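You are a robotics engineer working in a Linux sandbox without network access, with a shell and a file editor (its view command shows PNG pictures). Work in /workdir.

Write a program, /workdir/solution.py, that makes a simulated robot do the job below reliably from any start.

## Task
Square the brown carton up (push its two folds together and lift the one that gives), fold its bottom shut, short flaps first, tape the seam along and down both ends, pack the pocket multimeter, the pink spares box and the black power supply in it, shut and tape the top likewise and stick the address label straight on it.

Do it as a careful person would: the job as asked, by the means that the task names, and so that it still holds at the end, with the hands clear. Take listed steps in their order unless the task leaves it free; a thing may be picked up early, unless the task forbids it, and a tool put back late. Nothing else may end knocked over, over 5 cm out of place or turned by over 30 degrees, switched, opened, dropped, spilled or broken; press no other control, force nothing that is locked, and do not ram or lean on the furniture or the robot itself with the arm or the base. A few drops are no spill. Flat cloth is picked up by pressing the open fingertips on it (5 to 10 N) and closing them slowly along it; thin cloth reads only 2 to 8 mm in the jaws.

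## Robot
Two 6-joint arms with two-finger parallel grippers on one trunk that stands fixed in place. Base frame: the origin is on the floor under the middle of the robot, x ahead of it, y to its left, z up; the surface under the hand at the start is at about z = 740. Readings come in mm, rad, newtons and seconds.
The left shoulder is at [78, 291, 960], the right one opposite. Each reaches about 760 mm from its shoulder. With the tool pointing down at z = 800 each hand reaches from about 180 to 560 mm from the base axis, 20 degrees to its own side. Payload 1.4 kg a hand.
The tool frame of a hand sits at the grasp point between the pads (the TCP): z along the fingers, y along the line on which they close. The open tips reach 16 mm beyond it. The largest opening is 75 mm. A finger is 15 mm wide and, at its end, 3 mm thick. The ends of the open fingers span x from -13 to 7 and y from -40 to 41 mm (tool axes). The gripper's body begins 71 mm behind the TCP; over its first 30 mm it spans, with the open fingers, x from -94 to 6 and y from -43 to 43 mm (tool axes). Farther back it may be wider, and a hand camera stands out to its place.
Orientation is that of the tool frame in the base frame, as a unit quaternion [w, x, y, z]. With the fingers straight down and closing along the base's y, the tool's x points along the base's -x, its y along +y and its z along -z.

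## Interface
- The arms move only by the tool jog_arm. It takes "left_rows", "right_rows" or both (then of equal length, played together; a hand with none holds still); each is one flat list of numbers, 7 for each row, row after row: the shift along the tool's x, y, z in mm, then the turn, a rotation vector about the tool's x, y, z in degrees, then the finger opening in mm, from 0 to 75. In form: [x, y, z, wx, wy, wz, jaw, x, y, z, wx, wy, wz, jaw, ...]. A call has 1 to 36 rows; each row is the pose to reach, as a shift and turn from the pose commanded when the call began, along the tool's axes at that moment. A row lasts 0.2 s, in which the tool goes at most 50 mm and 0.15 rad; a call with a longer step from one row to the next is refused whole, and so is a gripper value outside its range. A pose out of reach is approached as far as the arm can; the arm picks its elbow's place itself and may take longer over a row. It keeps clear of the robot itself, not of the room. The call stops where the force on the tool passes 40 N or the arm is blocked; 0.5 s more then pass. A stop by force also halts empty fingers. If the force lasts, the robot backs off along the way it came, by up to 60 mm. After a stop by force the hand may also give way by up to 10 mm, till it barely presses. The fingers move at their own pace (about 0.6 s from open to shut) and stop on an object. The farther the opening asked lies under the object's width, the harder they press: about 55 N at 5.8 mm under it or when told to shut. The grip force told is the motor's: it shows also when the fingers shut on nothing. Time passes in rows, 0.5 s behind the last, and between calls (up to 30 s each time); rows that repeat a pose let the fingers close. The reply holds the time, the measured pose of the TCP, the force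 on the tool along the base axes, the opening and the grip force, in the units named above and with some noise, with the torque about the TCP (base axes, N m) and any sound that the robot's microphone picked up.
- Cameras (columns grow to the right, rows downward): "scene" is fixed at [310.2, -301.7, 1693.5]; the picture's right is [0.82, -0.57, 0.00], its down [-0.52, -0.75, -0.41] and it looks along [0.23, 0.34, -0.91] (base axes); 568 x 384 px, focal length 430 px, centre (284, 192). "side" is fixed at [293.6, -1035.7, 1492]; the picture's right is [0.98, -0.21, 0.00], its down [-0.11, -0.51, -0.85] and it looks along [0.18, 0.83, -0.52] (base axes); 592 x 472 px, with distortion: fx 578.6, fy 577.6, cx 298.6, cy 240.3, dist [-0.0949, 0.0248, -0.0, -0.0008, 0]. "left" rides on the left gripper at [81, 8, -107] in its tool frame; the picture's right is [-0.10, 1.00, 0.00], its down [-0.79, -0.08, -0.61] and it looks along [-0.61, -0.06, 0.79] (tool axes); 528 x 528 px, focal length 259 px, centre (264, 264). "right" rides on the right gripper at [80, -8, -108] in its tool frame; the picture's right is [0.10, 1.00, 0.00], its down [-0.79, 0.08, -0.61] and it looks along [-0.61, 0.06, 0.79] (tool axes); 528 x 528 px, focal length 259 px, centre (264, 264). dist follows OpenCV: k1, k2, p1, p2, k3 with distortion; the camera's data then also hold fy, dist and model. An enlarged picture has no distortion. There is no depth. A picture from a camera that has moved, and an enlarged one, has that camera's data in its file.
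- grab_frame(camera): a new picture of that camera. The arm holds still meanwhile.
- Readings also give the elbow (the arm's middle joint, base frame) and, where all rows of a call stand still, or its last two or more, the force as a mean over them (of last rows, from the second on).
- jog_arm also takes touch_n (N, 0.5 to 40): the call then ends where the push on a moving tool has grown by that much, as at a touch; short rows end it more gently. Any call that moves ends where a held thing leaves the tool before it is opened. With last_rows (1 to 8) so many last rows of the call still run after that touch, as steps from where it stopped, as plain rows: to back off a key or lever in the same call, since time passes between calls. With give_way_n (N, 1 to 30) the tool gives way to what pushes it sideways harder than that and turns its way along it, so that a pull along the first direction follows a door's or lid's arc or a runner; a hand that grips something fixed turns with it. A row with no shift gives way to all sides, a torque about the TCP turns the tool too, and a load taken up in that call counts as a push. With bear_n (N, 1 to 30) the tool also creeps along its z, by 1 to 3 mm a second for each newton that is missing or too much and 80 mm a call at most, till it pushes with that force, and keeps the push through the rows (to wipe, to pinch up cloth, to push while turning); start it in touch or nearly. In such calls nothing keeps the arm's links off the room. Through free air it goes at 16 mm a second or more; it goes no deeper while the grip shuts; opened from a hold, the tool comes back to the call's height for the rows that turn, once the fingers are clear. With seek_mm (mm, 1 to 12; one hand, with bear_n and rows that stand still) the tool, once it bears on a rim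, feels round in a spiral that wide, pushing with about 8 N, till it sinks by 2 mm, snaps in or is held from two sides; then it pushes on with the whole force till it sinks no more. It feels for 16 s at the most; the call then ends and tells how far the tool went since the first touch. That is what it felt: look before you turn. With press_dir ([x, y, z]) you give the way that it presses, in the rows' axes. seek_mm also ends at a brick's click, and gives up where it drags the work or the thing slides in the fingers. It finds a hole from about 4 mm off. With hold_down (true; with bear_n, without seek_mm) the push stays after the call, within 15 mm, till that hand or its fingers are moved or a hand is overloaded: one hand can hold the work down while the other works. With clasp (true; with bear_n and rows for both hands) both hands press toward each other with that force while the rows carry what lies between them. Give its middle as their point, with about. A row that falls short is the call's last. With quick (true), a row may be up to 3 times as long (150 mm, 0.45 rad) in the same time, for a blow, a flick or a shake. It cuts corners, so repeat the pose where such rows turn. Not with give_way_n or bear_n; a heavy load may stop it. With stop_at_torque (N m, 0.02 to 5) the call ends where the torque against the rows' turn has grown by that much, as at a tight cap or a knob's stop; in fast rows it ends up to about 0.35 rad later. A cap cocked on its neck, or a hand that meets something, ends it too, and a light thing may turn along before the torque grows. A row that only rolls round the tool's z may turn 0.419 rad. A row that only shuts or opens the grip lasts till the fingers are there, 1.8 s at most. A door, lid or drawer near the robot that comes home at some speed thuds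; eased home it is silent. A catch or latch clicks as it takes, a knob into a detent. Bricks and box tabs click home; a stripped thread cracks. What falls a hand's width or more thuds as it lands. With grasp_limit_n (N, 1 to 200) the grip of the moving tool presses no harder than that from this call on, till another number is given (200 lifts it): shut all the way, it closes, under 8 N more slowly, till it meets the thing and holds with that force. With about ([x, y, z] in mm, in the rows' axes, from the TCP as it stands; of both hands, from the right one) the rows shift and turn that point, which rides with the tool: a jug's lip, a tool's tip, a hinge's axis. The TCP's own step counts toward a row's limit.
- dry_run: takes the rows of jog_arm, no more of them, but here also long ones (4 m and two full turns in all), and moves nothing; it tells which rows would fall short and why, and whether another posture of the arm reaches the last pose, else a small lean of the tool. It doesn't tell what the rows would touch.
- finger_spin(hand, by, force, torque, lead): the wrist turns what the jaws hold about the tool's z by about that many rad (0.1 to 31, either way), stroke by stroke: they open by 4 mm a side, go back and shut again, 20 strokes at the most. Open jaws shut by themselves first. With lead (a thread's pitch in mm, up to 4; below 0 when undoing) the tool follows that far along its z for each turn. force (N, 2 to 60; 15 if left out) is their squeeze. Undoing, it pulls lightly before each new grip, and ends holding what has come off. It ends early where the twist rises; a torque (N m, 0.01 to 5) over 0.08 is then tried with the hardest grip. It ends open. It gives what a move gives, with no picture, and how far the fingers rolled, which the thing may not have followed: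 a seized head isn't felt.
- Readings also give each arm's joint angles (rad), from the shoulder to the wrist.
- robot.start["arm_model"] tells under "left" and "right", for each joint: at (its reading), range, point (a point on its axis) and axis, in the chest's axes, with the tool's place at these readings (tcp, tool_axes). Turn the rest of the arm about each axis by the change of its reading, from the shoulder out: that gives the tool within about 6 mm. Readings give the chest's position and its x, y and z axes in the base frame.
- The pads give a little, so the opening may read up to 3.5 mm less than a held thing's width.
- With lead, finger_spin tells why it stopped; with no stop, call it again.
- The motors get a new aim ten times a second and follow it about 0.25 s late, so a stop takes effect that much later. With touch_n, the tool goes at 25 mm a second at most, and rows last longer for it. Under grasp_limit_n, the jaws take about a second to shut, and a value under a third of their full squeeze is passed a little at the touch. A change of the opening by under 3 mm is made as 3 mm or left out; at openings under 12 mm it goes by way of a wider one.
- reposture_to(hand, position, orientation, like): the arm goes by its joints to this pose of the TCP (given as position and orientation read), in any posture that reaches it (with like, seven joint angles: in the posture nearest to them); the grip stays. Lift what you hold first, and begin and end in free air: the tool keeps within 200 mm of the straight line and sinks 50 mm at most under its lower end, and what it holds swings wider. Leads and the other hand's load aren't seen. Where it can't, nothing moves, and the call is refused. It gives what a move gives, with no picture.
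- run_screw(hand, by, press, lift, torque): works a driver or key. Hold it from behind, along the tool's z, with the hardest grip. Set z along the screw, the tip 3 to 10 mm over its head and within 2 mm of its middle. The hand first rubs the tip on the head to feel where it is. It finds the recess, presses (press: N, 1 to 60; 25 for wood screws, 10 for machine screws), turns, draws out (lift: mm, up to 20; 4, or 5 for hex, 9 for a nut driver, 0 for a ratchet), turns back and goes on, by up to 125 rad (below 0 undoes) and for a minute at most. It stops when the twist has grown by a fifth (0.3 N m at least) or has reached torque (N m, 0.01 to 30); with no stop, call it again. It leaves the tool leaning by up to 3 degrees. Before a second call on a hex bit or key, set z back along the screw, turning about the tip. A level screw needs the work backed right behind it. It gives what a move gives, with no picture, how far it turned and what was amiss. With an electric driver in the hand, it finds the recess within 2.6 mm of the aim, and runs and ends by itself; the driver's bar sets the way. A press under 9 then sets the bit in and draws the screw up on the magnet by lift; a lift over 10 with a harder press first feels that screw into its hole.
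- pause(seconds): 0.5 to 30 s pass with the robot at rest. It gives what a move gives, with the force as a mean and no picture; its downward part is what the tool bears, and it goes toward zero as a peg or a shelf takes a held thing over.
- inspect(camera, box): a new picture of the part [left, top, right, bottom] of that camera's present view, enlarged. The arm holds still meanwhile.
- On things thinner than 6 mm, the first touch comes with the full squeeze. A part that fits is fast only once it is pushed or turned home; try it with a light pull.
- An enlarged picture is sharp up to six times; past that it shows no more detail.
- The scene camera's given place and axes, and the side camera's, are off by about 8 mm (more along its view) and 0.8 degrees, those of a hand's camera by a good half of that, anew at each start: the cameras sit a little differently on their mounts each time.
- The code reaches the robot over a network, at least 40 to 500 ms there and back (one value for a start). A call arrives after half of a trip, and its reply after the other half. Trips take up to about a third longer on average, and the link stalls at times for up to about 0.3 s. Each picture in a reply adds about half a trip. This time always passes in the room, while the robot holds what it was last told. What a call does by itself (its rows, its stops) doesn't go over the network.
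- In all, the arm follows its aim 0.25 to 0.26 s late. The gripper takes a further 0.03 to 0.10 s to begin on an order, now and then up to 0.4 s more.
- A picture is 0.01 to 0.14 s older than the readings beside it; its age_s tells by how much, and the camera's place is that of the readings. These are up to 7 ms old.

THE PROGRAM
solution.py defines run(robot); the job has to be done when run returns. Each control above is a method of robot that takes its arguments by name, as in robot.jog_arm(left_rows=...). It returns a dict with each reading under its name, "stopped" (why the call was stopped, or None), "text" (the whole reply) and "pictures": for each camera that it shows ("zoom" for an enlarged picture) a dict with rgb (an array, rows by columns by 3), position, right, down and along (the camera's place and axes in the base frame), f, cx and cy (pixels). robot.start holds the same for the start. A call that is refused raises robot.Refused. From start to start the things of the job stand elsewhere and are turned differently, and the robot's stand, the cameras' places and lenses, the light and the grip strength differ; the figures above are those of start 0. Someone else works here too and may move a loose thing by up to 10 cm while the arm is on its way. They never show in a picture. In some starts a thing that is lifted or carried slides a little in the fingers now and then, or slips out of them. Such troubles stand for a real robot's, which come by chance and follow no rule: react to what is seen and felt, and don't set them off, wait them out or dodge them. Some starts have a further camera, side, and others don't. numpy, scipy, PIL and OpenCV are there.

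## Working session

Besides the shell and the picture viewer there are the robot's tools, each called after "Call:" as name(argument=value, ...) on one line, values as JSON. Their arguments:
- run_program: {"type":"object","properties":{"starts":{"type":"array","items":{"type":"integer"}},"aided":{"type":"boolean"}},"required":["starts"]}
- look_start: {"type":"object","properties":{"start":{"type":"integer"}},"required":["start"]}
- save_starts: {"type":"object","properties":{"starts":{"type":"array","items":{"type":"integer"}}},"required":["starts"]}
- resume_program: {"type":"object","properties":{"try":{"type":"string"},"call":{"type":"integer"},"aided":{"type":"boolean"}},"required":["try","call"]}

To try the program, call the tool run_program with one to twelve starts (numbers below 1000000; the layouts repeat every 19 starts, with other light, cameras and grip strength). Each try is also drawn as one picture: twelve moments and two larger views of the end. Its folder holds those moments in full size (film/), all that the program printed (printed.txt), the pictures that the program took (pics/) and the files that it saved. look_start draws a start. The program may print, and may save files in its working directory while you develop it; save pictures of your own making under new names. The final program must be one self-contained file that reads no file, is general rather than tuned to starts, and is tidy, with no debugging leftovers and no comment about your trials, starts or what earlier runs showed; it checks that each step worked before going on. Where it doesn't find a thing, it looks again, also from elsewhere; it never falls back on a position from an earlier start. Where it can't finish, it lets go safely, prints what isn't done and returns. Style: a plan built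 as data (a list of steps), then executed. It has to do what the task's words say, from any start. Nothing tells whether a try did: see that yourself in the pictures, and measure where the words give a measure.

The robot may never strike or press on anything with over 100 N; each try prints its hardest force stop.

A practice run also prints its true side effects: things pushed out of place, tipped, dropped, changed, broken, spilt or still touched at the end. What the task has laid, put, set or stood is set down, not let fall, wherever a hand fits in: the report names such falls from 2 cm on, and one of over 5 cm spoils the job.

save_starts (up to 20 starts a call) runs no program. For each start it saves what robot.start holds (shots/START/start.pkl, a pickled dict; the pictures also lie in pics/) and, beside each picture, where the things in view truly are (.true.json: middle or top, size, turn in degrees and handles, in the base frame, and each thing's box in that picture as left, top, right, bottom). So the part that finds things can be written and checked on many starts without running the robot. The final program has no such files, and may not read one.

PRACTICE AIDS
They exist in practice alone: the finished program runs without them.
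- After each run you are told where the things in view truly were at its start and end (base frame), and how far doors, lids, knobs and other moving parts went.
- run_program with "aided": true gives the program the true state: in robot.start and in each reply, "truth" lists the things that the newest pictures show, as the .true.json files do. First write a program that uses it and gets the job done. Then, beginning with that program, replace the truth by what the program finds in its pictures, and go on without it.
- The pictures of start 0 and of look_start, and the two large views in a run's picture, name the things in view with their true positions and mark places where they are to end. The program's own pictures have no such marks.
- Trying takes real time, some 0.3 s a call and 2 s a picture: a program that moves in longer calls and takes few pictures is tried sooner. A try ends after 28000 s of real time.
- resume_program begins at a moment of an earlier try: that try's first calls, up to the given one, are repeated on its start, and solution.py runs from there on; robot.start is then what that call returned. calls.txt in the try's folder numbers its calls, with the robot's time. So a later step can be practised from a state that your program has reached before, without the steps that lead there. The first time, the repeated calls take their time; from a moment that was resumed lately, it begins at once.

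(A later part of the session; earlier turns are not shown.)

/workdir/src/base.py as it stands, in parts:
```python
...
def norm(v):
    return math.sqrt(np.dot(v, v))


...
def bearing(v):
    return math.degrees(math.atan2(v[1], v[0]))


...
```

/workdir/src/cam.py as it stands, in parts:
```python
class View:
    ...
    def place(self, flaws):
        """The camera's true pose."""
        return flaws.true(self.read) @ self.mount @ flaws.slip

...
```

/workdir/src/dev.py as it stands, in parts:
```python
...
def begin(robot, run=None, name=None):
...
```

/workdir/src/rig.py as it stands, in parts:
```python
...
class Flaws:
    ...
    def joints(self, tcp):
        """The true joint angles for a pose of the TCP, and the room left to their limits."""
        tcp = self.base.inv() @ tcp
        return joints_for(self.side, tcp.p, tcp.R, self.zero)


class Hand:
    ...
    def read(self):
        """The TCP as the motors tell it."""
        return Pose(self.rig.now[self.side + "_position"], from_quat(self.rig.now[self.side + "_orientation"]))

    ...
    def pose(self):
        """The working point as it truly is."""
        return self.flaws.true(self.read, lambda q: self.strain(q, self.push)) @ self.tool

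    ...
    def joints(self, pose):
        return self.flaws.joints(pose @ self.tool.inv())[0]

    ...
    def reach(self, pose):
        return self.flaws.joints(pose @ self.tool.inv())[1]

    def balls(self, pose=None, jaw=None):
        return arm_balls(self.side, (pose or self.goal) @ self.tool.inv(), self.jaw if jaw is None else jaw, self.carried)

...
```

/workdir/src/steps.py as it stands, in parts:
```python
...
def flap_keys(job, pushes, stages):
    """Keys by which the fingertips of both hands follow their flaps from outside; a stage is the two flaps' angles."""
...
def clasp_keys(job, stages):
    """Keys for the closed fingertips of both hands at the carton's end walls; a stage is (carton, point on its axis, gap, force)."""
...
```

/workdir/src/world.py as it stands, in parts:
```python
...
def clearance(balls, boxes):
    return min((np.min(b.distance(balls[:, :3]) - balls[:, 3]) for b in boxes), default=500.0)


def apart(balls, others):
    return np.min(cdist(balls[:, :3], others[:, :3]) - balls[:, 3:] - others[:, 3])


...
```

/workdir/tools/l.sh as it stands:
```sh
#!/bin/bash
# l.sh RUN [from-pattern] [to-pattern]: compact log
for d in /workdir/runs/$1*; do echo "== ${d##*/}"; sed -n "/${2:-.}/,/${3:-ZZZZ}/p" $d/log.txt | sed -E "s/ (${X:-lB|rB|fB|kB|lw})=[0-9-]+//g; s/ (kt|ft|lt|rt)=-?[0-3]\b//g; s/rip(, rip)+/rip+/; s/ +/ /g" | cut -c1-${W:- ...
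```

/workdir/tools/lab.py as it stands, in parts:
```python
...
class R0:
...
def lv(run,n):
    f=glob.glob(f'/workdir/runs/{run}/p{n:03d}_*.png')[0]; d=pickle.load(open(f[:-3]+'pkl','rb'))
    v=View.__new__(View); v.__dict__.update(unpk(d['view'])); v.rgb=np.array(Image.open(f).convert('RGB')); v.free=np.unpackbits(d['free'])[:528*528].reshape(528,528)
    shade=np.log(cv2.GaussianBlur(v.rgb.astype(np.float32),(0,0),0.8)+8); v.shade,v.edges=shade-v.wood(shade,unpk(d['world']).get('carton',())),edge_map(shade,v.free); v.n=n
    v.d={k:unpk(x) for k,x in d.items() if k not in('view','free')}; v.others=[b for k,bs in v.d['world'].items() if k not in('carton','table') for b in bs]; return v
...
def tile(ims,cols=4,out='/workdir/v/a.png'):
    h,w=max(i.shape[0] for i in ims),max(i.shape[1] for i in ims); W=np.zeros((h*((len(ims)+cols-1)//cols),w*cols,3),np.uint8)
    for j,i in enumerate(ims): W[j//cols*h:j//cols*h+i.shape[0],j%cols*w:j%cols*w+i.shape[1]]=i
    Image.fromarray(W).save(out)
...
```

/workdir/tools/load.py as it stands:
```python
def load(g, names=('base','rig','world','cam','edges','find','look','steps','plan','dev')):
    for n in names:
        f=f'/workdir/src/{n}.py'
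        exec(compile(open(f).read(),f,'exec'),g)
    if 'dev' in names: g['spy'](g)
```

```bash
cd /workdir && tools/l.sh 062_start10 'MARK pp'; grep -h -B1 -A8 'MARK tape call' runs/062_start{0,7,10,14}/log.txt | grep -E 'roll|see box' | sed -E 's/ (lB|rB|fB|kB|lw)=[0-9-]+//g' | cut -c1-130
```

```text
== 062_start10
MARK pp call 362 t=954
 see supply p104 e0.71 c0.58 d0.3 moved [0.9 0.3] err [-1.8 0.5] -0.6
took black power supply 44.8 lm0,0,-1 F0,0,0 rm0,1,-2 F0,0,0 C 486 -123 790 -60 90
 !! call 369 stopped in row 5 (right hand): the held thing left the tool; the commanded pose is now the measured one []
TROUBLE ps a hand was stopped: stopped in row 5 (right hand): the held thing left the tool; the commanded pose is now the measured one @pack
 at lm0,0,-1 F-1,0,-1 rm0,0,0 F-2,1,0 C 486 -123 790 -60 90
MARK trouble1 call 370 t=971
 see box p106 e0.49 d0.2 moved [2.1 0. ] err [-1.9 -0.5] 0.2 skew -2/2 [ 1 0 0 -1] 2s
 see box p106 e0.48 d0.2 moved [2.1 0.1] err [-1.9 -0.5] 0.2 skew -2/2 [ 0 0 0 -1] 2s
 see box p106 e0.18 d0.5 UNSURE moved [3.1 0.1] err [2.8 0.7] 0.1 skew 1/2 [ 0 0 46 52] 2s
 see box p106 e0.15 d0.3 UNSURE moved [4.7 0. ] err [-4.8 0.7] 0.3 skew -6/2 [ 0 -2 28 50] 1s
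 see box p108 e0.42 d0.2 moved [1.3 0.1] err [-1.4 0.6] 0.4 skew -2/2 [ 0 0 1 -1] 1s
 see supply p109 e0.35 c0.81 d0.7 moved [47.3 0.2] err [ 107.5 -229.1] -17.9
inside [ 8.4 -46.6] -0.2 lm0,0,-1 F-1,0,0 rm0,0,1 F-3,0,-1 C 486 -123 790 -60 90
 see box p110 e0.49 d0.2 moved [0. 0.1] err [-1.4 0.6] 0.5 skew -0/2 [-2 -2 1 0] 1s
fold lm-1,1,0 F-2,4,2 rm-1,-2,-2 F6,-4,2 lt=24 rt=26 C 486 -123 790 -60 90
fold lm0,1,-1 F-1,2,4 rm0,-5,-1 F0,-4,3 lt=58 rt=57 C 486 -123 790 -60 90
fold lm1,0,-2 F1,-1,3 rm0,-3,0 F-2,0,4 lt=102 rt=97 C 486 -123 790 -60 90
fold lm-1,0,-2 F1,-1,3 rm4,-2,-2 F1,2,2 lt=140 rt=138 C 486 -123 790 -60 90
 see box p112 e0.51 d0.1 moved [1.9 0.2] err [-0.8 -1.2] 0.2 skew -4/2 [91 85 1 -2] lt=84 rt=83 1s
MARK short2 call 403 t=1058
 see box p114 e0.52 d0.1 moved [2.3 0.6] err [-1.9 0.8] -0.3 skew -3/2 [87 81 0 -1] lt=84 rt=83 1s
held 3.0 lm0,0,-1 F0,0,2 rm0,1,1 F0,-1,2 lt=92 rt=92 C 487 -123 790 -60 90
tucked lm-2,-1,-3 F2,-1,4 rm1,1,1 F0,0,2 ft=65 lt=92 rt=92 C 487 -122 790 -60 90
 see box p116 e0.53 d0.1 moved [0.5 0.1] err [-1. -0.5] -0.3 skew -3/2 [91 85 0 36] ft=36 lt=88 rt=83 1s
MARK tuck2 call 417 t=1099
 see box p118 e0.40 d0.2 moved [2.4 0.3] err [0.7 1.2] -0.5 skew -3/2 [91 85 -1 40] ft=36 lt=88 rt=83 1s
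fold lm-3,3,-6 F0,2,5 rm0,1,0 F-5,1,-2 kt=5 ft=63 lt=89 rt=87 C 488 -122 790 -60 90
fold lm-7,5,-6 F2,4,16 rm1,1,0 F-4,0,-2 kt=6 ft=90 lt=90 rt=90 C 488 -122 790 -60 90
fold lm-7,4,-6 F3,6,15 rm0,1,-1 F-7,-2,3 kt=41 ft=90 lt=90 rt=90 C 488 -122 790 -60 90
fold lm-6,5,-6 F-1,4,14 rm0,0,-2 F1,0,5 kt=86 ft=90 lt=90 rt=90 C 488 -122 790 -60 90
 see box p120 e0.51 d0.2 moved [3.2 0.1] err [-0.9 -1.5] -0.4 skew -3/2 [91 88 53 51] kt=51 ft=53 lt=89 rt=89 1s
MARK long2 call 433 t=1147
 see gun p122 e0.78 c0.26 d0.2 moved [1.8 0.4] err [-1.1 -3.8] 0.0
took tape gun 21.8 lm0,-1,-1 F0,0,0 rm0,1,1 F2,-2,1 kt=51 ft=53 lt=89 rt=89 C 488 -122 790 -60 90
held 80.2 [ 0. 0.2 -1.5] -1.1 lm0,-1,-1 F0,0,0 rm1,-1,-1 F0,0,-5 kt=51 ft=53 lt=89 rt=89 C 488 -122 790 -60 90
 see box p124 e0.38 d0.3 moved [5.3 0.2] err [-6.2 -1.3] -0.2 skew -3/2 [90 88 52 52] kt=51 ft=53 lt=89 rt=89 1s
held 84.5 [-0.5 -0.8 4.2] 1.6 lm-9,9,-10 F-3,5,23 rm0,1,1 F1,-1,-4 kt=90 ft=90 lt=90 rt=90 C 488 -122 790 -60 90
tape [133.2 -0.3 -45.2] lm-9,9,-10 F-4,4,23 rm0,0,1 F3,-2,-5 kt=90 ft=90 lt=90 rt=90 C 488 -122 790 -60 90
tape [131.5 3. -44.7] rip lm-9,9,-10 F-4,5,23 rm8,-7,1 F2,-4,-5 kt=90 ft=90 lt=90 rt=90 C 488 -122 790 -60 90
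tape [130.8 3.6 -5.2] rip lm-9,9,-10 F-4,5,24 rm8,-6,0 F2,-4,-6 kt=90 ft=90 lt=90 rt=90 C 488 -122 790 -60 90
tape [103.4 1.8 23.8] lm-9,9,-10 F-4,4,24 rm1,1,3 F2,-1,-3 kt=90 ft=90 lt=90 rt=90 C 488 -122 790 -60 90
tape [104.2 -1.6 10.5] rip lm-9,9,-10 F-4,4,24 rm-1,-1,-3 F0,-2,7 kt=90 ft=90 lt=90 rt=90 C 488 -122 790 -60 90
tape [76.3 -4.1 11.1] rip lm-9,9,-10 F-4,5,23 rm-8,6,-4 F1,-1,5 kt=90 ft=90 lt=90 rt=90 C 488 -122 790 -60 90
tape [ 5.5 -2.4 11.1] rip+ lm-9,9,-10 F-3,4,23 rm-4,3,-4 F2,-1,5 kt=90 ft=90 lt=90 rt=90 C 488 -122 790 -60 90
tape [-97.2 0.3 8.7] rip+ lm-4,0,-1 F0,1,23 rm-3,6,-7 F0,-1,3 kt=90 ft=90 lt=90 rt=90 C 488 -122 790 -60 90
tape [-106.6 3.4 8. ] lm-4,0,-1 F0,1,23 rm-1,9,-8 F0,-3,2 kt=90 ft=90 lt=90 rt=90 C 488 -122 790 -60 90
tape [-130.6 5.2 -10.3] lm-4,0,-1 F1,2,23 rm-8,25,-26 F0,-3,-4 kt=90 ft=90 lt=90 rt=90 C 488 -122 790 -60 90
tape [-90.9 -18.3 10.4] lm-4,0,-1 F0,1,23 rm0,-37,18 F-1,0,-1 kt=90 ft=90 lt=90 rt=90 C 488 -122 790 -60 90
tape [-70.1 -26.7 3.7] lm-4,0,-1 F0,2,24 rm3,-60,50 F-1,0,4 kt=90 ft=90 lt=90 rt=90 C 488 -122 790 -60 90
tape [-206.2 4.5 -46.8] rip+, snap lm-4,0,-1 F1,2,23 rm4,3,3 F0,-1,-6 kt=90 ft=90 lt=90 rt=90 C 488 -122 790 -60 90
held 81.1 [0.1 0.5 4. ] 2.7 lm1,0,0 F1,0,0 rm0,0,1 F-2,1,-4 kt=90 ft=90 lt=90 rt=90 C 488 -122 790 -60 90
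 see gun p127 e0.72 c0.27 d0.2 UNSURE moved [7.4 1.8] err [ 0.9 -4.4] -0.2
 see gun p128 e0.85 c0.85 d0.3 moved [6.6 2.1] err [-4.1 -2.7] 0.1
 see box p129 e0.27 d0.2 UNSURE moved [5.8 0.9] err [-0.8 -3.1] -1.2 skew -3/2 [90 90 90 90] kt=90 ft=90 lt=90 rt=90 1s
orange [6.2 8.3 8.3 8.3 8.5 8.5 8. 8.3 8.5 8.3 8. 8.2 8. 7.8 7.7] [nan nan nan] [7.3 5. 4.8] lm0,1,-2 F-2,1,1 rm0,0,-1 F2,-3,-2 kt=90 ft=90 
 see box p133 e0.43 d0.2 moved [2.4 0.8] err [ 1.6 -2.6] -0.4 skew -1/2 [90 90 90 90] kt=90 ft=90 lt=90 rt=90 1s
orange [8. 8.3 8.3 8.6 8.7 8.5 8.4 8.3 8.5 8.3 8. 8.2 8. 7.8 7.7] [0.2 0.3 0. ] [7.3 5. 4.8] lm0,-1,-2 F2,-1,0 rm0,1,0 F0,-1,-1 kt=90 ft=90 
 see box p137 e0.30 d0.2 moved [2.1 0.5] err [-0.5 -2.7] 0.1 skew -1/2 [90 90 90 90] kt=90 ft=90 lt=90 rt=90 1s
orange [8. 8.3 8.3 8.6 8.7 8.5 8.5 8.3 8.5 8.3 8.2 8.2 8.1 7.8 8.2] [0.2 0.3 0.4] [7.3 5.8 5.9] lm-1,-1,-1 F0,0,1 rm0,0,1 F-1,0,1 kt=90 ft=9
TROUBLE tape2 there is tape missing on the left end @tape:490>check_tape:512
 at lm-1,-1,-1 F0,0,1 rm0,0,1 F-1,0,1 kt=90 ft=90 lt=90 rt=90 C 488 -122 790 -60 90
MARK trouble2 call 497 t=1298
 see box p142 e0.54 d0.1 moved [0.5 0.4] err [-1. -2.5] 0.5 skew -2/2 [90 90 90 90] kt=90 ft=90 lt=90 rt=90 1s
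 see box p142 e0.46 d0.1 moved [1.5 0.3] err [-2. -2.5] 0.4 skew -3/2 [90 91 71 61] kt=90 ft=90 lt=90 rt=90 2s
 see box p142 e0.54 d0.1 moved [0.5 0.4] err [-1. -2.5] 0.5 skew -2/2 [90 90 90 90] kt=90 ft=90 lt=90 rt=90 1s
 see box p142 e0.41 d0.1 moved [0.4 0.4] err [-0.4 -2.3] 0.5 skew -2/2 [ 0 -3 71 62] kt=90 ft=90 lt=90 rt=90 1s
 see box p142 e0.26 d0.3 UNSURE moved [54.4 0.3] err [-26.5 45.3] -0.2 skew -1/2 [20 0 52 -2] kt=90 ft=90 lt=90 rt=90 2s
 see box p142 e0.16 d0.5 UNSURE moved [72.1 1.3] err [53.3 46.5] -1.2 skew -6/2 [73 2 0 3] kt=90 ft=90 lt=90 rt=90 2s
 see gun p144 e0.76 c0.24 d0.1 moved [2.5 0.2] err [-2.2 -4.2] -0.1
took tape gun 21.8 lm0,-1,-1 F1,0,0 rm0,0,1 F0,0,1 kt=90 ft=90 lt=90 rt=90 C 488 -122 790 -60 90
held 80.3 [0.5 0.1 2.1] -0.1 lm0,-1,-1 F1,0,0 rm0,-1,-1 F-2,1,-5 kt=90 ft=90 lt=90 rt=90 C 488 -122 790 -60 90
 see box p146 e0.30 d0.2 moved [4.3 0.8] err [-4.1 0.5] -0.3 skew -3/2 [90 90 90 90] kt=90 ft=90 lt=90 rt=90 1s
held 84.0 [ 0.4 -0.5 3.7] 0.5 lm-15,20,-13 F-8,10,34 rm2,0,2 F1,-1,-4 kt=90 ft=90 lt=90 rt=90 C 488 -124 790 -59 90
tape [133.9 1.3 -45. ] lm-15,20,-13 F-8,11,33 rm1,0,1 F2,-2,-4 kt=90 ft=90 lt=90 rt=90 C 488 -125 790 -59 90
tape [131.6 4.1 -45.2] rip lm-15,20,-13 F-8,10,34 rm9,-7,1 F5,-5,-5 kt=90 ft=90 lt=90 rt=90 C 488 -125 790 -59 90
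tape [130.9 4.3 -4.6] rip lm-15,20,-13 F-8,11,34 rm8,-6,0 F1,-3,-6 kt=90 ft=90 lt=90 rt=90 C 488 -125 790 -59 90
tape [103.5 1.5 22.5] lm-15,19,-13 F-8,10,33 rm1,1,2 F2,-1,-4 kt=90 ft=90 lt=90 rt=90 C 488 -125 790 -59 90
tape [104.6 -0.1 12.7] rip lm-15,19,-13 F-8,10,33 rm0,-1,-1 F1,0,5 kt=90 ft=90 lt=90 rt=90 C 488 -125 790 -59 90
tape [79.7 -1.6 13.4] rip lm-15,19,-13 F-8,9,33 rm-4,4,-2 F3,-2,3 kt=90 ft=90 lt=90 rt=90 C 488 -125 790 -59 90
tape [ 7.4 -0.9 13. ] rip+ lm-15,19,-13 F-8,11,33 rm-2,2,-3 F3,0,5 kt=90 ft=90 lt=90 rt=90 C 488 -125 790 -59 90
tape [-98.8 1.9 9.5] rip+ lm-4,0,-1 F0,1,23 rm-3,9,-6 F0,-3,3 kt=90 ft=90 lt=90 rt=90 C 489 -125 790 -59 90
tape [-106.3 2.2 8.1] lm-4,0,-1 F0,2,22 rm-2,8,-7 F-1,-3,3 kt=90 ft=90 lt=90 rt=90 C 488 -125 790 -59 90
tape [-132.5 4.9 -10.2] lm-4,0,-1 F0,0,23 rm-9,26,-26 F0,-4,-3 kt=90 ft=90 lt=90 rt=90 C 488 -125 790 -59 90
tape [-123.7 3.1 -5.3] rip lm-4,-1,-1 F1,2,22 rm3,2,3 F-4,8,-2 kt=90 ft=90 lt=90 rt=90 C 489 -125 790 -59 90
tape [-124.2 3.1 -43.3] rip lm-4,-1,-1 F0,1,23 rm2,2,3 F-4,5,-2 kt=90 ft=90 lt=90 rt=90 C 489 -125 790 -59 90
tape [-208. 3.2 -47.5] lm-4,0,-1 F1,0,23 rm2,4,3 F0,2,-5 kt=90 ft=90 lt=90 rt=90 C 489 -125 790 -59 90
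held 81.2 [0.3 0.1 2.3] -0.3 lm1,-1,-1 F1,0,1 rm-1,-1,0 F-1,1,-4 kt=90 ft=90 lt=90 rt=90 C 489 -125 790 -59 90
 see gun p149 e0.74 c0.34 d0.2 moved [2. 0.2] err [ 0.7 -4. ] -0.3
 see box p150 e0.33 d0.2 moved [12.3 1.3] err [ 4.9 -3. ] -0.0 skew -3/2 [90 90 90 90] kt=90 ft=90 lt=90 rt=90 1s
orange [7.6 8.3 7.9 8.3 8.5 8.3 8.3 8.2 8. 8.4 8.2 7.8 7.9 7.6 7.5] [6.7 6.2 6.4] [6.8 6.9 6.1] lm0,1,-1 F0,0,1 rm0,0,-1 F1,-2,-2 kt=90 ft=9
MARK tape2 call 556 t=1460
 see gun p154 e0.68 c0.85 d0.3 moved [4.3 0.1] err [-3.6 -3.6] -0.1
took tape gun 21.8 lm0,0,-1 F0,0,0 rm1,0,1 F0,0,1 kt=90 ft=90 lt=90 rt=90 C 489 -125 790 -59 90
 !! call 564 stopped in row 5 (right hand): the held thing left the tool; the commanded pose is now the measured one []
TROUBLE back a hand was stopped: stopped in row 5 (right hand): the held thing left the tool; the commanded pose is now the measured one @re
 at lm0,0,-1 F0,0,1 rm0,0,0 F-1,2,0 kt=90 ft=90 lt=90 rt=90 C 489 -125 790 -59 90
MARK trouble3 call 565 t=1485
   see box p74 e0.33 d0.4  moved [3.8 0.4] err [ 0.2 -2.1] -0.4 skew 2/3 [90 90 90 90] ft=2 1s
roll  lm-3,5,-7 F-9,10,-2 rm7,-4,-2 F11,-11,1 ft=1 C 356 -228 864 -46 90
roll  lm-5,5,-11 F-8,8,-3 rm7,-4,-3 F9,-10,-1 ft=1 C 365 -221 886 -46 97
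roll  lm-4,7,-12 F-7,10,-3 rm6,-7,-4 F7,-10,-1 ft=1 C 413 -180 959 -55 162
roll  lm-1,6,-7 F-5,10,2 rm3,-8,-6 F2,-9,0 ft=1 C 461 -152 900 -63 177
roll  lm0,0,-1 F1,-1,-2 rm0,0,0 F-3,1,0 ft=1 C 463 -150 895 -63 180
   see box p76 e0.61 d0.2  moved [9.  0.9] err [0.3 0.1] -0.2 skew -3/3 [0 0 2 2] ft=1 1s
   see box p76 e0.03 d0.4 UNSURE moved [65.   0.7] err [ 55.  -20.4] 0.0 skew 2/3 [ 0 -3  0  0] ft=1 1s
   see box p74 e0.43 d0.6  moved [3.9 0.8] err [-1.2 -0.3] 0.4 skew 2/2 [90 90 90 90] ft=2 1s
roll  lm-4,3,-7 F-10,11,0 rm7,-7,-5 F7,-8,0 ft=1 C 358 -223 864 -46 90
roll  lm-5,4,-7 F-7,8,-3 rm7,-7,-5 F8,-10,-2 ft=1 C 368 -214 896 -47 102
roll  lm-4,6,-7 F-7,10,-3 rm5,-9,-6 F7,-10,-2 ft=1 C 420 -173 963 -55 163
roll  lm0,5,-6 F-6,10,2 rm1,-10,-8 F7,-11,-1 ft=1 C 470 -146 901 -63 178
roll  lm0,-1,-1 F1,-1,-1 rm-1,-2,-1 F-4,2,0 ft=1 C 470 -143 895 -62 180
   see box p76 e0.60 d0.1  moved [4.9 0.7] err [0.8 0.5] -0.5 skew -2/2 [ 0 -1  0  1] ft=1 1s
   see box p76 e0.10 d0.3 UNSURE moved [37.8  0.5] err [34.5 -5.4] -0.3 skew -0/2 [-1  1  0  0] ft=1 1s
   see box p74 e0.40 d0.4  moved [2.8 0.1] err [0.7 0.4] -0.6 skew 3/2 [90 90 90 90] ft=2 1s
roll  lm-4,6,-8 F-9,11,1 rm9,-4,-2 F11,-10,3 ft=1 C 344 -221 864 -48 90
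roll  lm-5,5,-9 F-8,10,-3 rm8,-5,-4 F10,-11,-1 ft=1 C 353 -215 887 -49 97
roll  lm-5,6,-11 F-7,10,-3 rm7,-6,-4 F7,-10,-1 ft=1 C 398 -179 959 -55 156
roll  lm-2,6,-7 F-6,11,2 rm5,-9,-5 F5,-10,0 ft=1 C 448 -149 903 -62 176
roll  lm-1,1,-2 F1,-2,-1 rm0,1,0 F-2,1,0 ft=1 C 451 -146 895 -62 180
   see box p76 e0.44 d0.2  moved [10.   0.3] err [ 0.1 -0.9] -0.4 skew -2/2 [ 0  0 -1  0] ft=1 1s
   see box p76 e0.09 d0.3 UNSURE moved [100.7  27.8] err [-46.6 -80.9] -27.9 skew -5/2 [ 0  0 -1  0] ft=1 1s
   see box p73 e0.44 d0.4  moved [4.1 0.4] err [-3.4 -3.4] 0.5 skew 4/3 [90 90 90 90] ft=2 1s
roll  lm-4,3,-6 F-9,10,1 rm7,-7,-4 F8,-9,1 ft=1 C 352 -226 864 -45 90
roll  lm-5,3,-9 F-8,7,-2 rm9,-7,-5 F11,-10,-1 ft=1 C 363 -218 893 -46 100
roll  lm-4,5,-9 F-7,9,-3 rm6,-9,-5 F6,-9,-1 ft=1 C 417 -174 961 -54 167
roll  lm-3,6,-8 F-6,10,1 rm3,-8,-6 F2,-8,0 ft=1 C 463 -146 898 -62 179
roll  lm0,1,-1 F2,-2,-2 rm0,0,1 F-5,2,0 ft=1 C 464 -145 895 -62 180
   see box p75 e0.58 d0.1  moved [1.7 0.1] err [-1.1 -0.6] 0.3 skew -3/3 [ 1 -2  0  0] ft=1 1s
   see box p75 e0.09 d0.3 UNSURE moved [37.9  0.1] err [34.9 -5. ] 0.1 skew -2/3 [ 0  1  2 -1] ft=1 1s
```

```bash
cd /workdir && tools/l.sh 062_start9 'MARK stood' | grep -v '^fold' | head -50; ls runs/062_start16 runs/062_start16/film | tr '\n' ' ' | cut -c1-400; cat tools/lab.py tools/mont.py
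```

```text
== 062_start9
MARK stood call 141 t=366
 see box p49 e0.67 d0.1 moved [1.5 0.5] err [ 0.4 -0.6] -0.4 skew 1/1 [-2 0 0 0] 1s
 !! call 152 stopped in row 9 (left hand): the arm was blocked (hand on the other arm); the commanded pose is now the measured one []
TROUBLE short a hand was stopped: stopped in row 9 (left hand): the arm was blocked (hand on the other arm); the commanded pose is now the m
 at lm0,0,0 F2,-2,1 rm0,0,0 F-3,-1,0 C 355 -218 864 -50 90
MARK trouble1 call 153 t=393
 see box p52 e0.57 d0.1 moved [26. 1.6] err [-0.4 -0.6] 0.0 skew 1/1 [87 80 -1 1] 2s
 see box p52 e0.57 d0.1 moved [26. 1.6] err [-0.5 -0.6] 0.0 skew 1/1 [87 80 -1 1] 2s
 see box p52 e0.29 d0.3 moved [37.7 2.8] err [ 1. 35.] -1.2 skew 0/1 [ 4 3 12 5] 2s
 see box p52 e0.20 d0.2 UNSURE moved [47.1 1.3] err [ 0.5 -36. ] 0.3 skew 0/1 [14 13 26 3] 2s
 see box p54 e0.74 d0.1 moved [0.6 0.2] err [-1.1 -0.6] -0.2 skew 1/1 [85 80 -1 1] 2s
held 3.0 lm-1,0,0 F0,0,0 rm1,0,1 F0,0,1 C 338 -199 864 -52 90
tucked lm0,-2,1 F-1,1,7 rm1,-1,1 F1,0,2 C 336 -202 864 -52 90
 see box p56 e0.52 d0.1 moved [2.5 0.6] err [-2.3 0.3] -0.8 skew 2/1 [86 85 -1 35] 1s
MARK tuck call 180 t=480
 see box p58 e0.58 d0.4 moved [6.4 0.4] err [4.1 0.3] -1.2 skew 1/1 [86 87 -1 37] 1s
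 see box p60 e0.53 d0.1 moved [5.1 0.9] err [-0.7 -0.4] -1.3 skew -0/1 [89 88 53 53] 2s
MARK long call 196 t=528
 see gun p62 e0.77 c0.13 d0.1 moved [1.8 0.2] err [-1.7 -4.5] 0.5
took tape gun 21.8 lm-1,-1,-2 F1,0,0 rm0,0,1 F0,-1,1 C 336 -205 864 -51 90
held 89.2 [1.2 0.4 0.2] 1.2 lm-1,-1,-2 F1,1,0 rm1,0,-2 F1,-2,-5 C 336 -205 864 -51 90
 !! call 207 stopped in row 17 (right hand): the held thing left the tool; the commanded pose is now the measured one []
TROUBLE tape a hand was stopped: stopped in row 17 (right hand): the held thing left the tool; the commanded pose is now the measured one @t
 at lm-1,-1,-2 F-1,0,0 rm0,0,0 F0,0,0 C 336 -205 864 -51 90
MARK trouble2 call 208 t=560
 see box p65 e0.60 d0.1 moved [0.6 0.4] err [-0.1 -0.5] -0.9 skew 0/1 [90 87 52 53] 2s
 see box p65 e0.60 d0.1 moved [0.6 0.4] err [-0.1 -0.5] -0.9 skew 0/1 [90 87 52 53] 2s
 see box p65 e0.35 d0.2 moved [3. 0.] err [-3.7 -0.7] -1.2 skew -3/1 [89 88 90 90] 1s
 see box p65 e0.47 d0.2 moved [1. 0.7] err [ 0.3 -0.2] -0.6 skew 1/1 [ 0 2 51 53] 2s
 see box p65 e0.24 d0.5 UNSURE moved [44.9 0.9] err [ 3.4 44.4] -0.4 skew 1/1 [-2 -2 56 47] 2s
 see box p65 e0.12 d0.4 UNSURE moved [13. 0.3] err [ 1.4 12.5] -1.6 skew -1/1 [ 0 0 8 47] 2s
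 see gun p67 e0.30 c0.35 d0.5 moved [93.9 30.1] err [-0.4 -0.6] -38.4
 see gun p69 e0.37 c0.38 d0.4 moved [ 2.6 30.4] err [ 0.4 -3. ] -8.0
TROUBLE tape the tape gun has been moved @tape:461>lay_gun_ready:214>shift_gun:203>shift:144>pick_up:95>keys:90
 at lm0,-4,0 F1,0,1 rm-1,-1,0 F-2,1,0 C 336 -205 864 -51 90
MARK trouble3 call 228 t=606
runs/062_start16: calls.txt film film.png log.txt mark_gun.pkl mark_long.pkl mark_room.pkl mark_share.pkl mark_short.pkl mark_slid.pkl mark_square.pkl mark_stood.pkl mark_survey.pkl mark_tape.pkl mark_trouble1.pkl mark_trouble2.pkl mark_trouble3.pkl mark_tuck.pkl mark_up.pkl p001_left.pkl p001_left.png p002_left.pkl p002_left.png p003_left.pkl p003_left.png p004_left.pkl p004_left.png p005_left.pk
# offline helpers: exec(open('/workdir/tools/lab.py').read())
import sys,glob; sys.path.insert(0,'/workdir/tools')
from load import load; import os; os.makedirs('/tmp/w',exist_ok=True); os.chdir('/tmp/w'); load(globals())
ALL=pickle.load(open('/workdir/tools/layouts.pkl','rb'))
EDGES=[300,154,310,180,150,194,150,300,290,150,230,156,335,320,296,345,220,290,196]
class R0:
    start=pickle.load(open('/workdir/shots/0/start.pkl','rb'))
def newjob(n=None):
    job=Job(Rig(R0)); JOB[0]=job
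    if n is not None:
        for k,p in unpk(ALL[n]).items(): job.know(FLAT if k=='carton' else k,p)
        job.edge=EDGES[n]; job.gun_home=job.places[GUN]
    return job
def lv(run,n):
    f=glob.glob(f'/workdir/runs/{run}/p{n:03d}_*.png')[0]; d=pickle.load(open(f[:-3]+'pkl','rb'))
    v=View.__new__(View); v.__dict__.update(unpk(d['view'])); v.rgb=np.array(Image.open(f).convert('RGB')); v.free=np.unpackbits(d['free'])[:528*528].reshape(528,528)
    shade=np.log(cv2.GaussianBlur(v.rgb.astype(np.float32),(0,0),0.8)+8); v.shade,v.edges=shade-v.wood(shade,unpk(d['world']).get('carton',())),edge_map(shade,v.free); v.n=n
    v.d={k:unpk(x) for k,x in d.items() if k not in('view','free')}; v.others=[b for k,bs in v.d['world'].items() if k not in('carton','table') for b in bs]; return v
def draw(v,*outlines,crop=None,k=1,others=()):
    im=cv2.resize(v.rgb,None,fx=k,fy=k,interpolation=cv2.INTER_CUBIC)
    for o,c in zip(outlines,[(255,0,0),(0,255,0),(0,200,255)]):
        for u in v.project(o.points[v.shows(o.points,[*o.boxes,*others])]): cv2.circle(im,tuple(int(x) for x in (u+.5)*k),1,c,-1)
    if crop is not None:
        c=np.clip(v.project(crop[0]),crop[1],528-crop[1]).astype(int)*k; r=crop[1]*k; im=im[c[1]-r:c[1]+r,c[0]-r:c[0]+r]
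    return im
def tile(ims,cols=4,out='/workdir/v/a.png'):
    h,w=max(i.shape[0] for i in ims),max(i.shape[1] for i in ims); W=np.zeros((h*((len(ims)+cols-1)//cols),w*cols,3),np.uint8)
    for j,i in enumerate(ims): W[j//cols*h:j//cols*h+i.shape[0],j%cols*w:j%cols*w+i.shape[1]]=i
    Image.fromarray(W).save(out)
def held_view(run,n):
    v=lv(run,n); h=v.d['hands'][v.side]
    class RG: now=v.d['now']
    h.rig=RG; return v,h
import sys
from PIL import Image
def mont(files,out,cols=2,scale=1.0):
    ims=[Image.open(f).convert('RGB') for f in files]
    w=int(max(i.width for i in ims)*scale);h=int(max(i.height for i in ims)*scale)
    rows=(len(ims)+cols-1)//cols
    W=Image.new('RGB',(w*cols,h*rows))
    for j,i in enumerate(ims):
        W.paste(i.resize((int(i.width*scale),int(i.height*scale)),Image.LANCZOS),((j%cols)*w,(j//cols)*h))
    W.save(out)
if __name__=='__main__':
    mont(sys.argv[4:],sys.argv[1],int(sys.argv[2]),float(sys.argv[3]))
```

View /workdir/runs/062_start0/film.png

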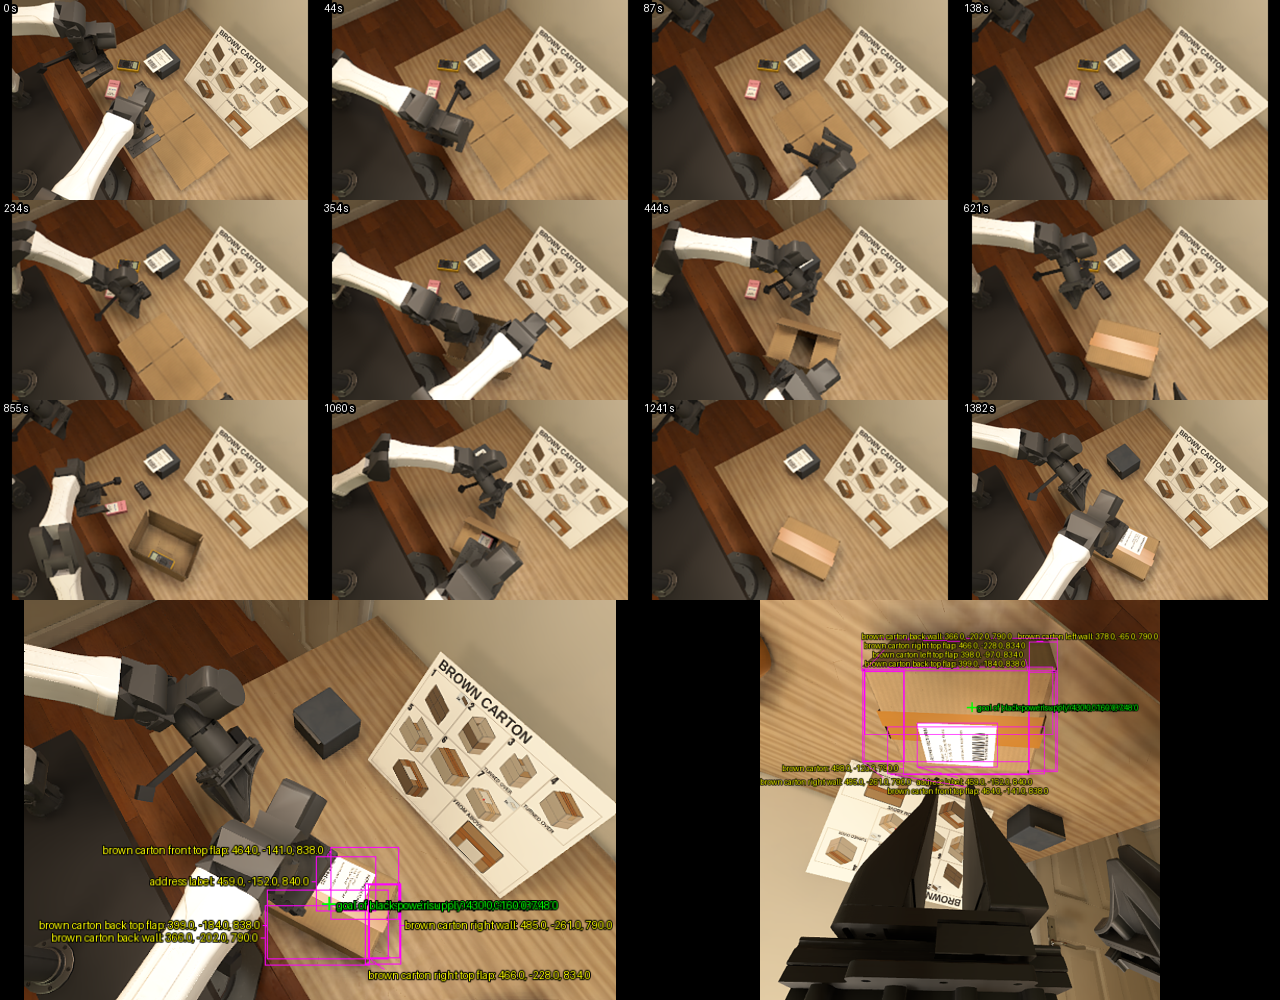

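```bash
cd /workdir && python3 - <<'E'
exec(open('/workdir/tools/lab.py').read())
ims=[lv('062_start9',n).rgb for n in (66,67,68,69)]+[lv('062_start16',n).rgb for n in (78,80,82,83)]
tile([cv2.resize(i,None,fx=.65,fy=.65,interpolation=cv2.INTER_AREA) for i in ims],4)
v=lv('062_start9',67); print(v.d['truth']['blue tape gun']); print(lv('062_start9',62).d['truth']['blue tape gun'])
for run in ('062_start16','062_start0','062_start10'):
    L_=open(f'/workdir/runs/{run}/calls.txt').read().splitlines(); print(len(L_))
print('\n'.join(x[:150] for x in open('/workdir/runs/062_start9/calls.txt').read().splitlines()[204:209]))
E
```

```text
{'name': 'blue tape gun', 'centre': [605.0, -482.0, 769.0], 'size': [307.0, 125.0, 58.0], 'yaw': 100.0, 'tilt': 0, 'foot_top_z': [740.0, 798.0], 'handles': [[638.0, -571.0, 769.0]]}
{'name': 'blue tape gun', 'centre': [358.0, -610.0, 769.0], 'size': [307.0, 125.0, 58.0], 'yaw': 31.0, 'tilt': 0, 'foot_top_z': [740.0, 798.0], 'handles': [[287.0, -673.0, 769.0]]}
400
533
565
205 555.0 s jog_arm
206 555.1 s grab_frame
207 560.0 s jog_arm
208 560.1 s grab_frame
209 561.2 s jog_arm
```

View /workdir/v/a.png

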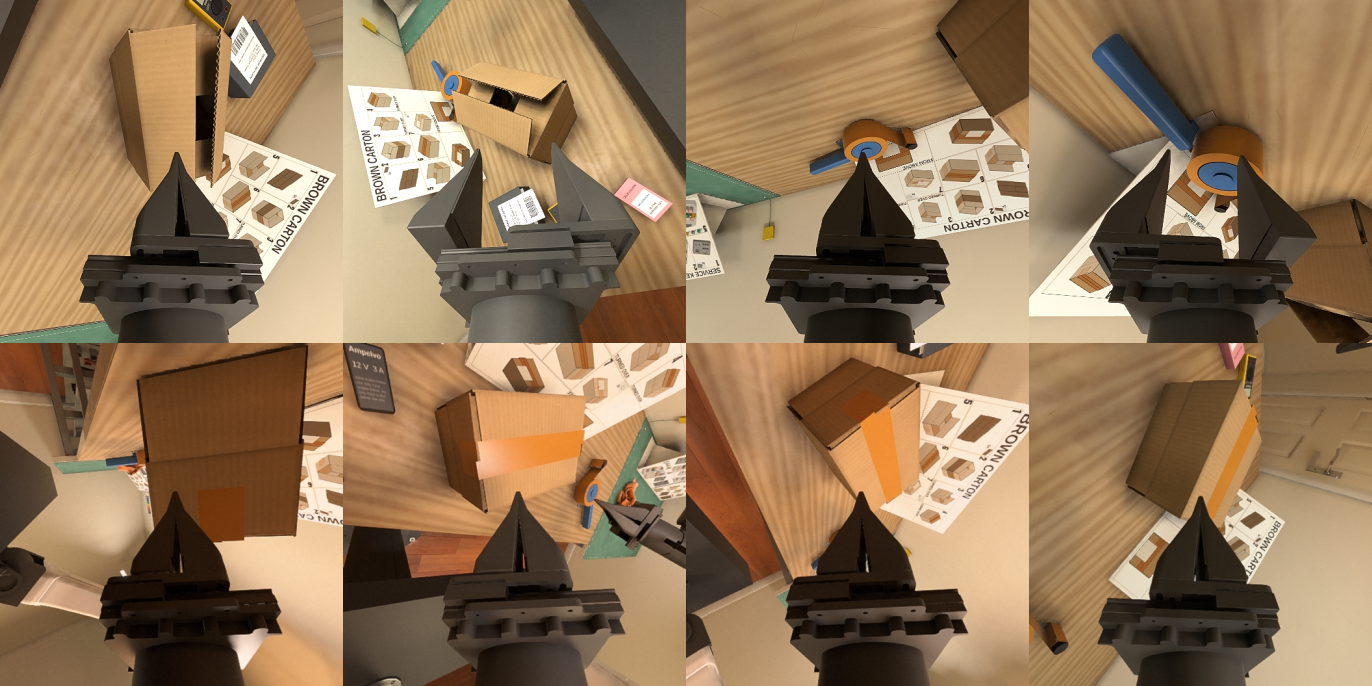

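```bash
cd /workdir && cat >> tools/lab.py <<'E'
def atmark(run,name):
    job=begin(R0,run,name); return job
E
python3 - <<'E'
exec(open('/workdir/tools/lab.py').read())
for run in ('062_start16','062_start10','062_start0'):
    job=atmark(run,'tape'); box=job.box; clasp=vec(0,-40,113)
    print(run,box.place.p,bearing(box.u),job.work[ON_FLAPS].p)
    ks=clasp_keys(job,[(box,box.pose@clasp,15,0),(box,box.pose@clasp,-4,0),(box,box.pose@clasp,-4,8)])
    for s in SIDES:
        h=job.rig.hands[s]; p=ks[-1][s]; R=box.pose.R.T@p.R; b=h.balls(p+box.u*(-6 if s=='left' else 6),0)
        loc=box.pose.inv()@b[:,:3]; d=np.linalg.norm(b[:,:3]-p.p,axis=1)
        gap=np.abs(loc[:,0])-b[:,3]-LONG/2-CARD
        print(' ',s,'z',np.round(R[:,2],2),'x',np.round(R[:,0],2),'reach %.2f'%h.reach(p),'gap@20,40,80',[round(gap[d>k].min(),1) for k in (20,40,80)],'stand',round(clearance(b,STAND)),np.degrees(h.joints(p)).round())
for run in ('062_start9','062_start0','062_start10','062_start16'):
    job=atmark(run,'stood')
    stages = [(angle, angle) for angle in (10, 25, 45, 65, 85, 105, 120, 135, 143)]
    ks=flap_keys(job, [Push(name, -1.4 * job.box.skew, 56, 4.0, 33) for name in SIDES], stages)
    print(run,round(job.box.skew,1),[round(apart(job.left.balls(k['left'],0),job.right.balls(k['right'],0))) for k in ks])
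    k=ks[-1]; A,B=job.left.balls(k['left'],0),job.right.balls(k['right'],0); D=cdist(A[:,:3],B[:,:3])-A[:,3:]-B[:,3]; i,j=np.unravel_index(D.argmin(),D.shape)
    print('  ',(k['left']@TIP.inv()).inv()@A[i,:3],(k['right']@TIP.inv()).inv()@B[j,:3],[np.round(job.box.pose.R.T@k[s].R[:,2],2) for s in SIDES])
E
sed -n 1,75p src/edges.py | grep -n 'def ' ; sed -n '/^def search/,/^def refine/p' src/edges.py
```

```text
11:    def __init__(self, boxes=(), lines=(), step=14.0, **colours):
22:    def at(self, place):
30:def loop(points):
35:def circle(centre, radius, n):
39:def rectangle(x, y, z):
43:def border(x, y, z):
47:def in_sight(points, eye, boxes):
58:def edge_map(shade, free):
66:def doubled(normal):
70:def likeness(shade, colour):
def search(views, outline, place, reach, turn, count=3):
    """The likeliest places of a thing on the table, within reach (mm) and turn (degrees) of place."""
    there = outline.at(place)
    seen = np.mean([in_sight(there.points, v.pose.p, there.boxes) for v in views], axis=0) > 0.4
    seen = np.nonzero(seen & (np.abs(there.ways[:, 2]) < 0.1))[0]
    seen = seen[::1 + len(seen) // 160]
    marks = [("edges", p, w, 1 / len(seen)) for p, w in zip(outline.points[seen], outline.ways[seen])]
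    marks += [(name, p, None, 1 / len(ps) / len(outline.colours)) for name, ps in outline.colours.items() for p in ps]
    radius = max(norm(p[:2]) for _, p, _, _ in marks)
    rim, size = int(radius / PIXEL) + 2, np.broadcast_to(np.int32(np.array(reach) * 2 / PIXEL + 1), 2)
    low, storey = place.p[:2] - np.array(reach), lambda p: 5 * round(p[2] / 5)
    maps = {}
    for z in {storey(p) for _, p, _, _ in marks}:
        names = {name for name, p, _, _ in marks if storey(p) == z}
        maps[z] = plan(views, low - rim * PIXEL, size + 2 * rim, TABLE + z, names - {"edges"}, "edges" in names)
    found = []
    for yaw in bearing(place.R[:, 0]) + np.linspace(-turn, turn, 1 + 2 * math.ceil(turn * radius / 380)):
        R, score = rot(UP, yaw), np.zeros(size[::-1], np.float32)
        for name, p, way, weight in marks:
            if name in maps[storey(p)]:
                i, j = np.rint((R @ p)[:2] / PIXEL).astype(int) + rim
                part = maps[storey(p)][name][j:j + size[1], i:i + size[0]]
                for k, factor in enumerate([1] if way is None else -doubled(R @ way)):
                    score += part[..., k] * np.float32(weight * factor)
        j, i = np.unravel_index(score.argmax(), score.shape)
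        found.append((score[j, i], level((*low + PIXEL * vec(i, j), TABLE), yaw)))
    best = []
    for _, spot in sorted(found, key=lambda f: -f[0]):
        if all(max(np.divide(spot.gap(b), (10, 8))) > 1 for b in best):
            best.append(spot)
    return best[:count]


def refine(views, shape, x, spread, others=(), widths=(4, 3, 2, 2, 1.5, 1.2)):Traceback (most recent call last):
  File "<stdin>", line 3, in <module>
  File "<string>", line 35, in atmark
  File "/workdir/src/dev.py", line 74, in begin
    rig = Rig.__new__(Rig); rig.robot = Counted(robot, m['n']); rig.now = m['now']
                                        ~~~~~~~^^^^^^^^^^^^^^^
  File "/workdir/src/dev.py", line 43, in __init__
    self.start, self.Refused = robot.start, robot.Refused
                                            ^^^^^^^^^^^^^
AttributeError: type object 'R0' has no attribute 'Refused'
```

```bash
cd /workdir && sed -i 's/^class R0:/class R0:\n    Refused=ZeroDivisionError/' tools/lab.py && cat > /tmp/w/t1.py <<'E'
exec(open('/workdir/tools/lab.py').read())
for run in ('062_start16','062_start10','062_start0'):
    job=atmark(run,'tape'); box=job.box; clasp=vec(0,-40,113)
    print(run,box.place.p,bearing(box.u),job.work[ON_FLAPS].p)
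    ks=clasp_keys(job,[(box,box.pose@clasp,15,0),(box,box.pose@clasp,-4,0),(box,box.pose@clasp,-4,8)])
    for s in SIDES:
        h=job.rig.hands[s]; p=ks[-1][s]; R=box.pose.R.T@p.R; b=h.balls(p+box.u*(-6 if s=='left' else 6),0)
        loc=box.pose.inv()@b[:,:3]; d=np.linalg.norm(b[:,:3]-p.p,axis=1)
        gap=np.abs(loc[:,0])-b[:,3]-LONG/2-CARD
        print(' ',s,'z',np.round(R[:,2]*100),'x',np.round(R[:,0]*100),'reach %.2f'%h.reach(p),'gap@20,40,80',[round(gap[d>k].min(),1) for k in (20,40,80)],'stand',round(clearance(b,STAND)),np.degrees(h.joints(p)).round())
for run in ('062_start9','062_start0','062_start10','062_start16'):
    job=atmark(run,'stood')
    stages = [(angle, angle) for angle in (10, 25, 45, 65, 85, 105, 120, 135, 143)]
    ks=flap_keys(job, [Push(name, -1.4 * job.box.skew, 56, 4.0, 33) for name in SIDES], stages)
    print(run,round(job.box.skew,1),[round(apart(job.left.balls(k['left'],0),job.right.balls(k['right'],0))) for k in ks])
    k=ks[-1]; A,B=job.left.balls(k['left'],0),job.right.balls(k['right'],0); D=cdist(A[:,:3],B[:,:3])-A[:,3:]-B[:,3]; i,j=np.unravel_index(D.argmin(),D.shape)
    print('  ',(k['left']@TIP.inv()).inv()@A[i,:3],(k['right']@TIP.inv()).inv()@B[j,:3],[np.round(job.box.pose.R.T@k[s].R[:,2]*100) for s in SIDES])
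E
python3 /tmp/w/t1.py; X=zz tools/l.sh 062_start9 'MARK stood' 'trouble1' | head -9
```

```text
062_start16 [ 408.4 -173.5  740. ] -49.154309564794545 [ 415. -170.  740.]
  left z [ 91.   0. -41.] x [-41.  -0. -91.] reach 0.70 gap@20,40,80 [np.float64(3.6), np.float64(9.8), np.float64(22.3)] stand 22 [ 63.  23. 134. -42. 102.   7.]
  right z [-62.  57. -54.] x [ 32. -45. -84.] reach 0.18 gap@20,40,80 [np.float64(-118.4), np.float64(-118.4), np.float64(-118.4)] stand 154 [ -16.   43.   83.   76.   36. -109.]
062_start10 [ 415.2 -173.4  740. ] -50.59036670040651 [ 415. -170.  740.]
  left z [ 90.  -0. -43.] x [-43.   0. -90.] reach 0.71 gap@20,40,80 [np.float64(2.9), np.float64(8.7), np.float64(20.3)] stand 33 [ 63.  22. 134. -40. 101.   6.]
  right z [-60.  51. -62.] x [ 46. -42. -78.] reach 0.18 gap@20,40,80 [np.float64(-129.5), np.float64(-129.5), np.float64(-129.5)] stand 156 [ -14.   42.   82.   72.   40. -108.]
062_start0 [ 411.1 -175.5  740. ] -48.49094423260983 [ 415. -170.  740.]
  left z [ 90.  -0. -44.] x [-44.   0. -90.] reach 0.73 gap@20,40,80 [np.float64(2.6), np.float64(8.1), np.float64(19.3)] stand 22 [ 65.  21. 132. -36. 105.   8.]
  right z [-59.  52. -62.] x [ 44. -44. -78.] reach 0.18 gap@20,40,80 [np.float64(-134.7), np.float64(-134.7), np.float64(-134.7)] stand 156 [ -14.   44.   79.   75.   41. -109.]
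062_start9 0.6 [169, 125, 88, 70, 35, 15, 5, 12, 16, 0, -27]
   [-122.4   -3.8 -147.6] [ -40.4    0.7 -203.3] [array([ 42.,   0., -91.]), array([ 12.,   9., -99.])]
062_start0 -2.7 [214, 157, 123, 101, 64, 42, 30, 28, 36, 51, 32]
   [-93.  -21.5 -71. ] [-93.   21.5 -71. ] [array([ 42.,   1., -91.]), array([-38.,  -1., -93.])]
062_start10 -2.1 [211, 153, 119, 99, 62, 40, 29, 28, 36, 50, 31]
   [-93.  -21.5 -71. ] [-93.   21.5 -71. ] [array([ 42.,   0., -91.]), array([-37.,   1., -93.])]
062_start16 1.4 [174, 133, 101, 83, 47, 27, 16, 15, 28, 31, 11]
   [-93.  -21.5 -71. ] [-80.  42. -86.] [array([ 42.,  -0., -91.]), array([-17.,   9., -98.])]
== 062_start9
MARK stood call 141 t=366
 see box p49 e0.67 d0.1 moved [1.5 0.5] err [ 0.4 -0.6] -0.4 skew 1/1 [-2 0 0 0] kB=1 lw=89 1s
fold lm-2,2,-2 F-4,5,0 rm0,-2,-2 F3,-3,0 kB=1 lB=28 lw=89 rB=26 C 355 -219 865 -51 90
fold lm-4,4,-2 F-4,4,2 rm2,-4,-1 F2,-2,3 kB=1 lB=61 lw=89 rB=59 C 355 -219 864 -50 90
fold lm-4,4,-3 F1,-1,4 rm3,-4,1 F-4,-1,2 kB=1 lB=106 lw=89 rB=99 C 355 -219 864 -50 90
 !! call 152 stopped in row 9 (left hand): the arm was blocked (hand on the other arm); the commanded pose is now the measured one []
TROUBLE short a hand was stopped: stopped in row 9 (left hand): the arm was blocked (hand on the other arm); the commanded pose is now the m
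 at lm0,0,0 F2,-2,1 rm0,0,0 F-3,-1,0 kB=1 lB=148 lw=89 rB=139 C 355 -218 864 -50 90
```

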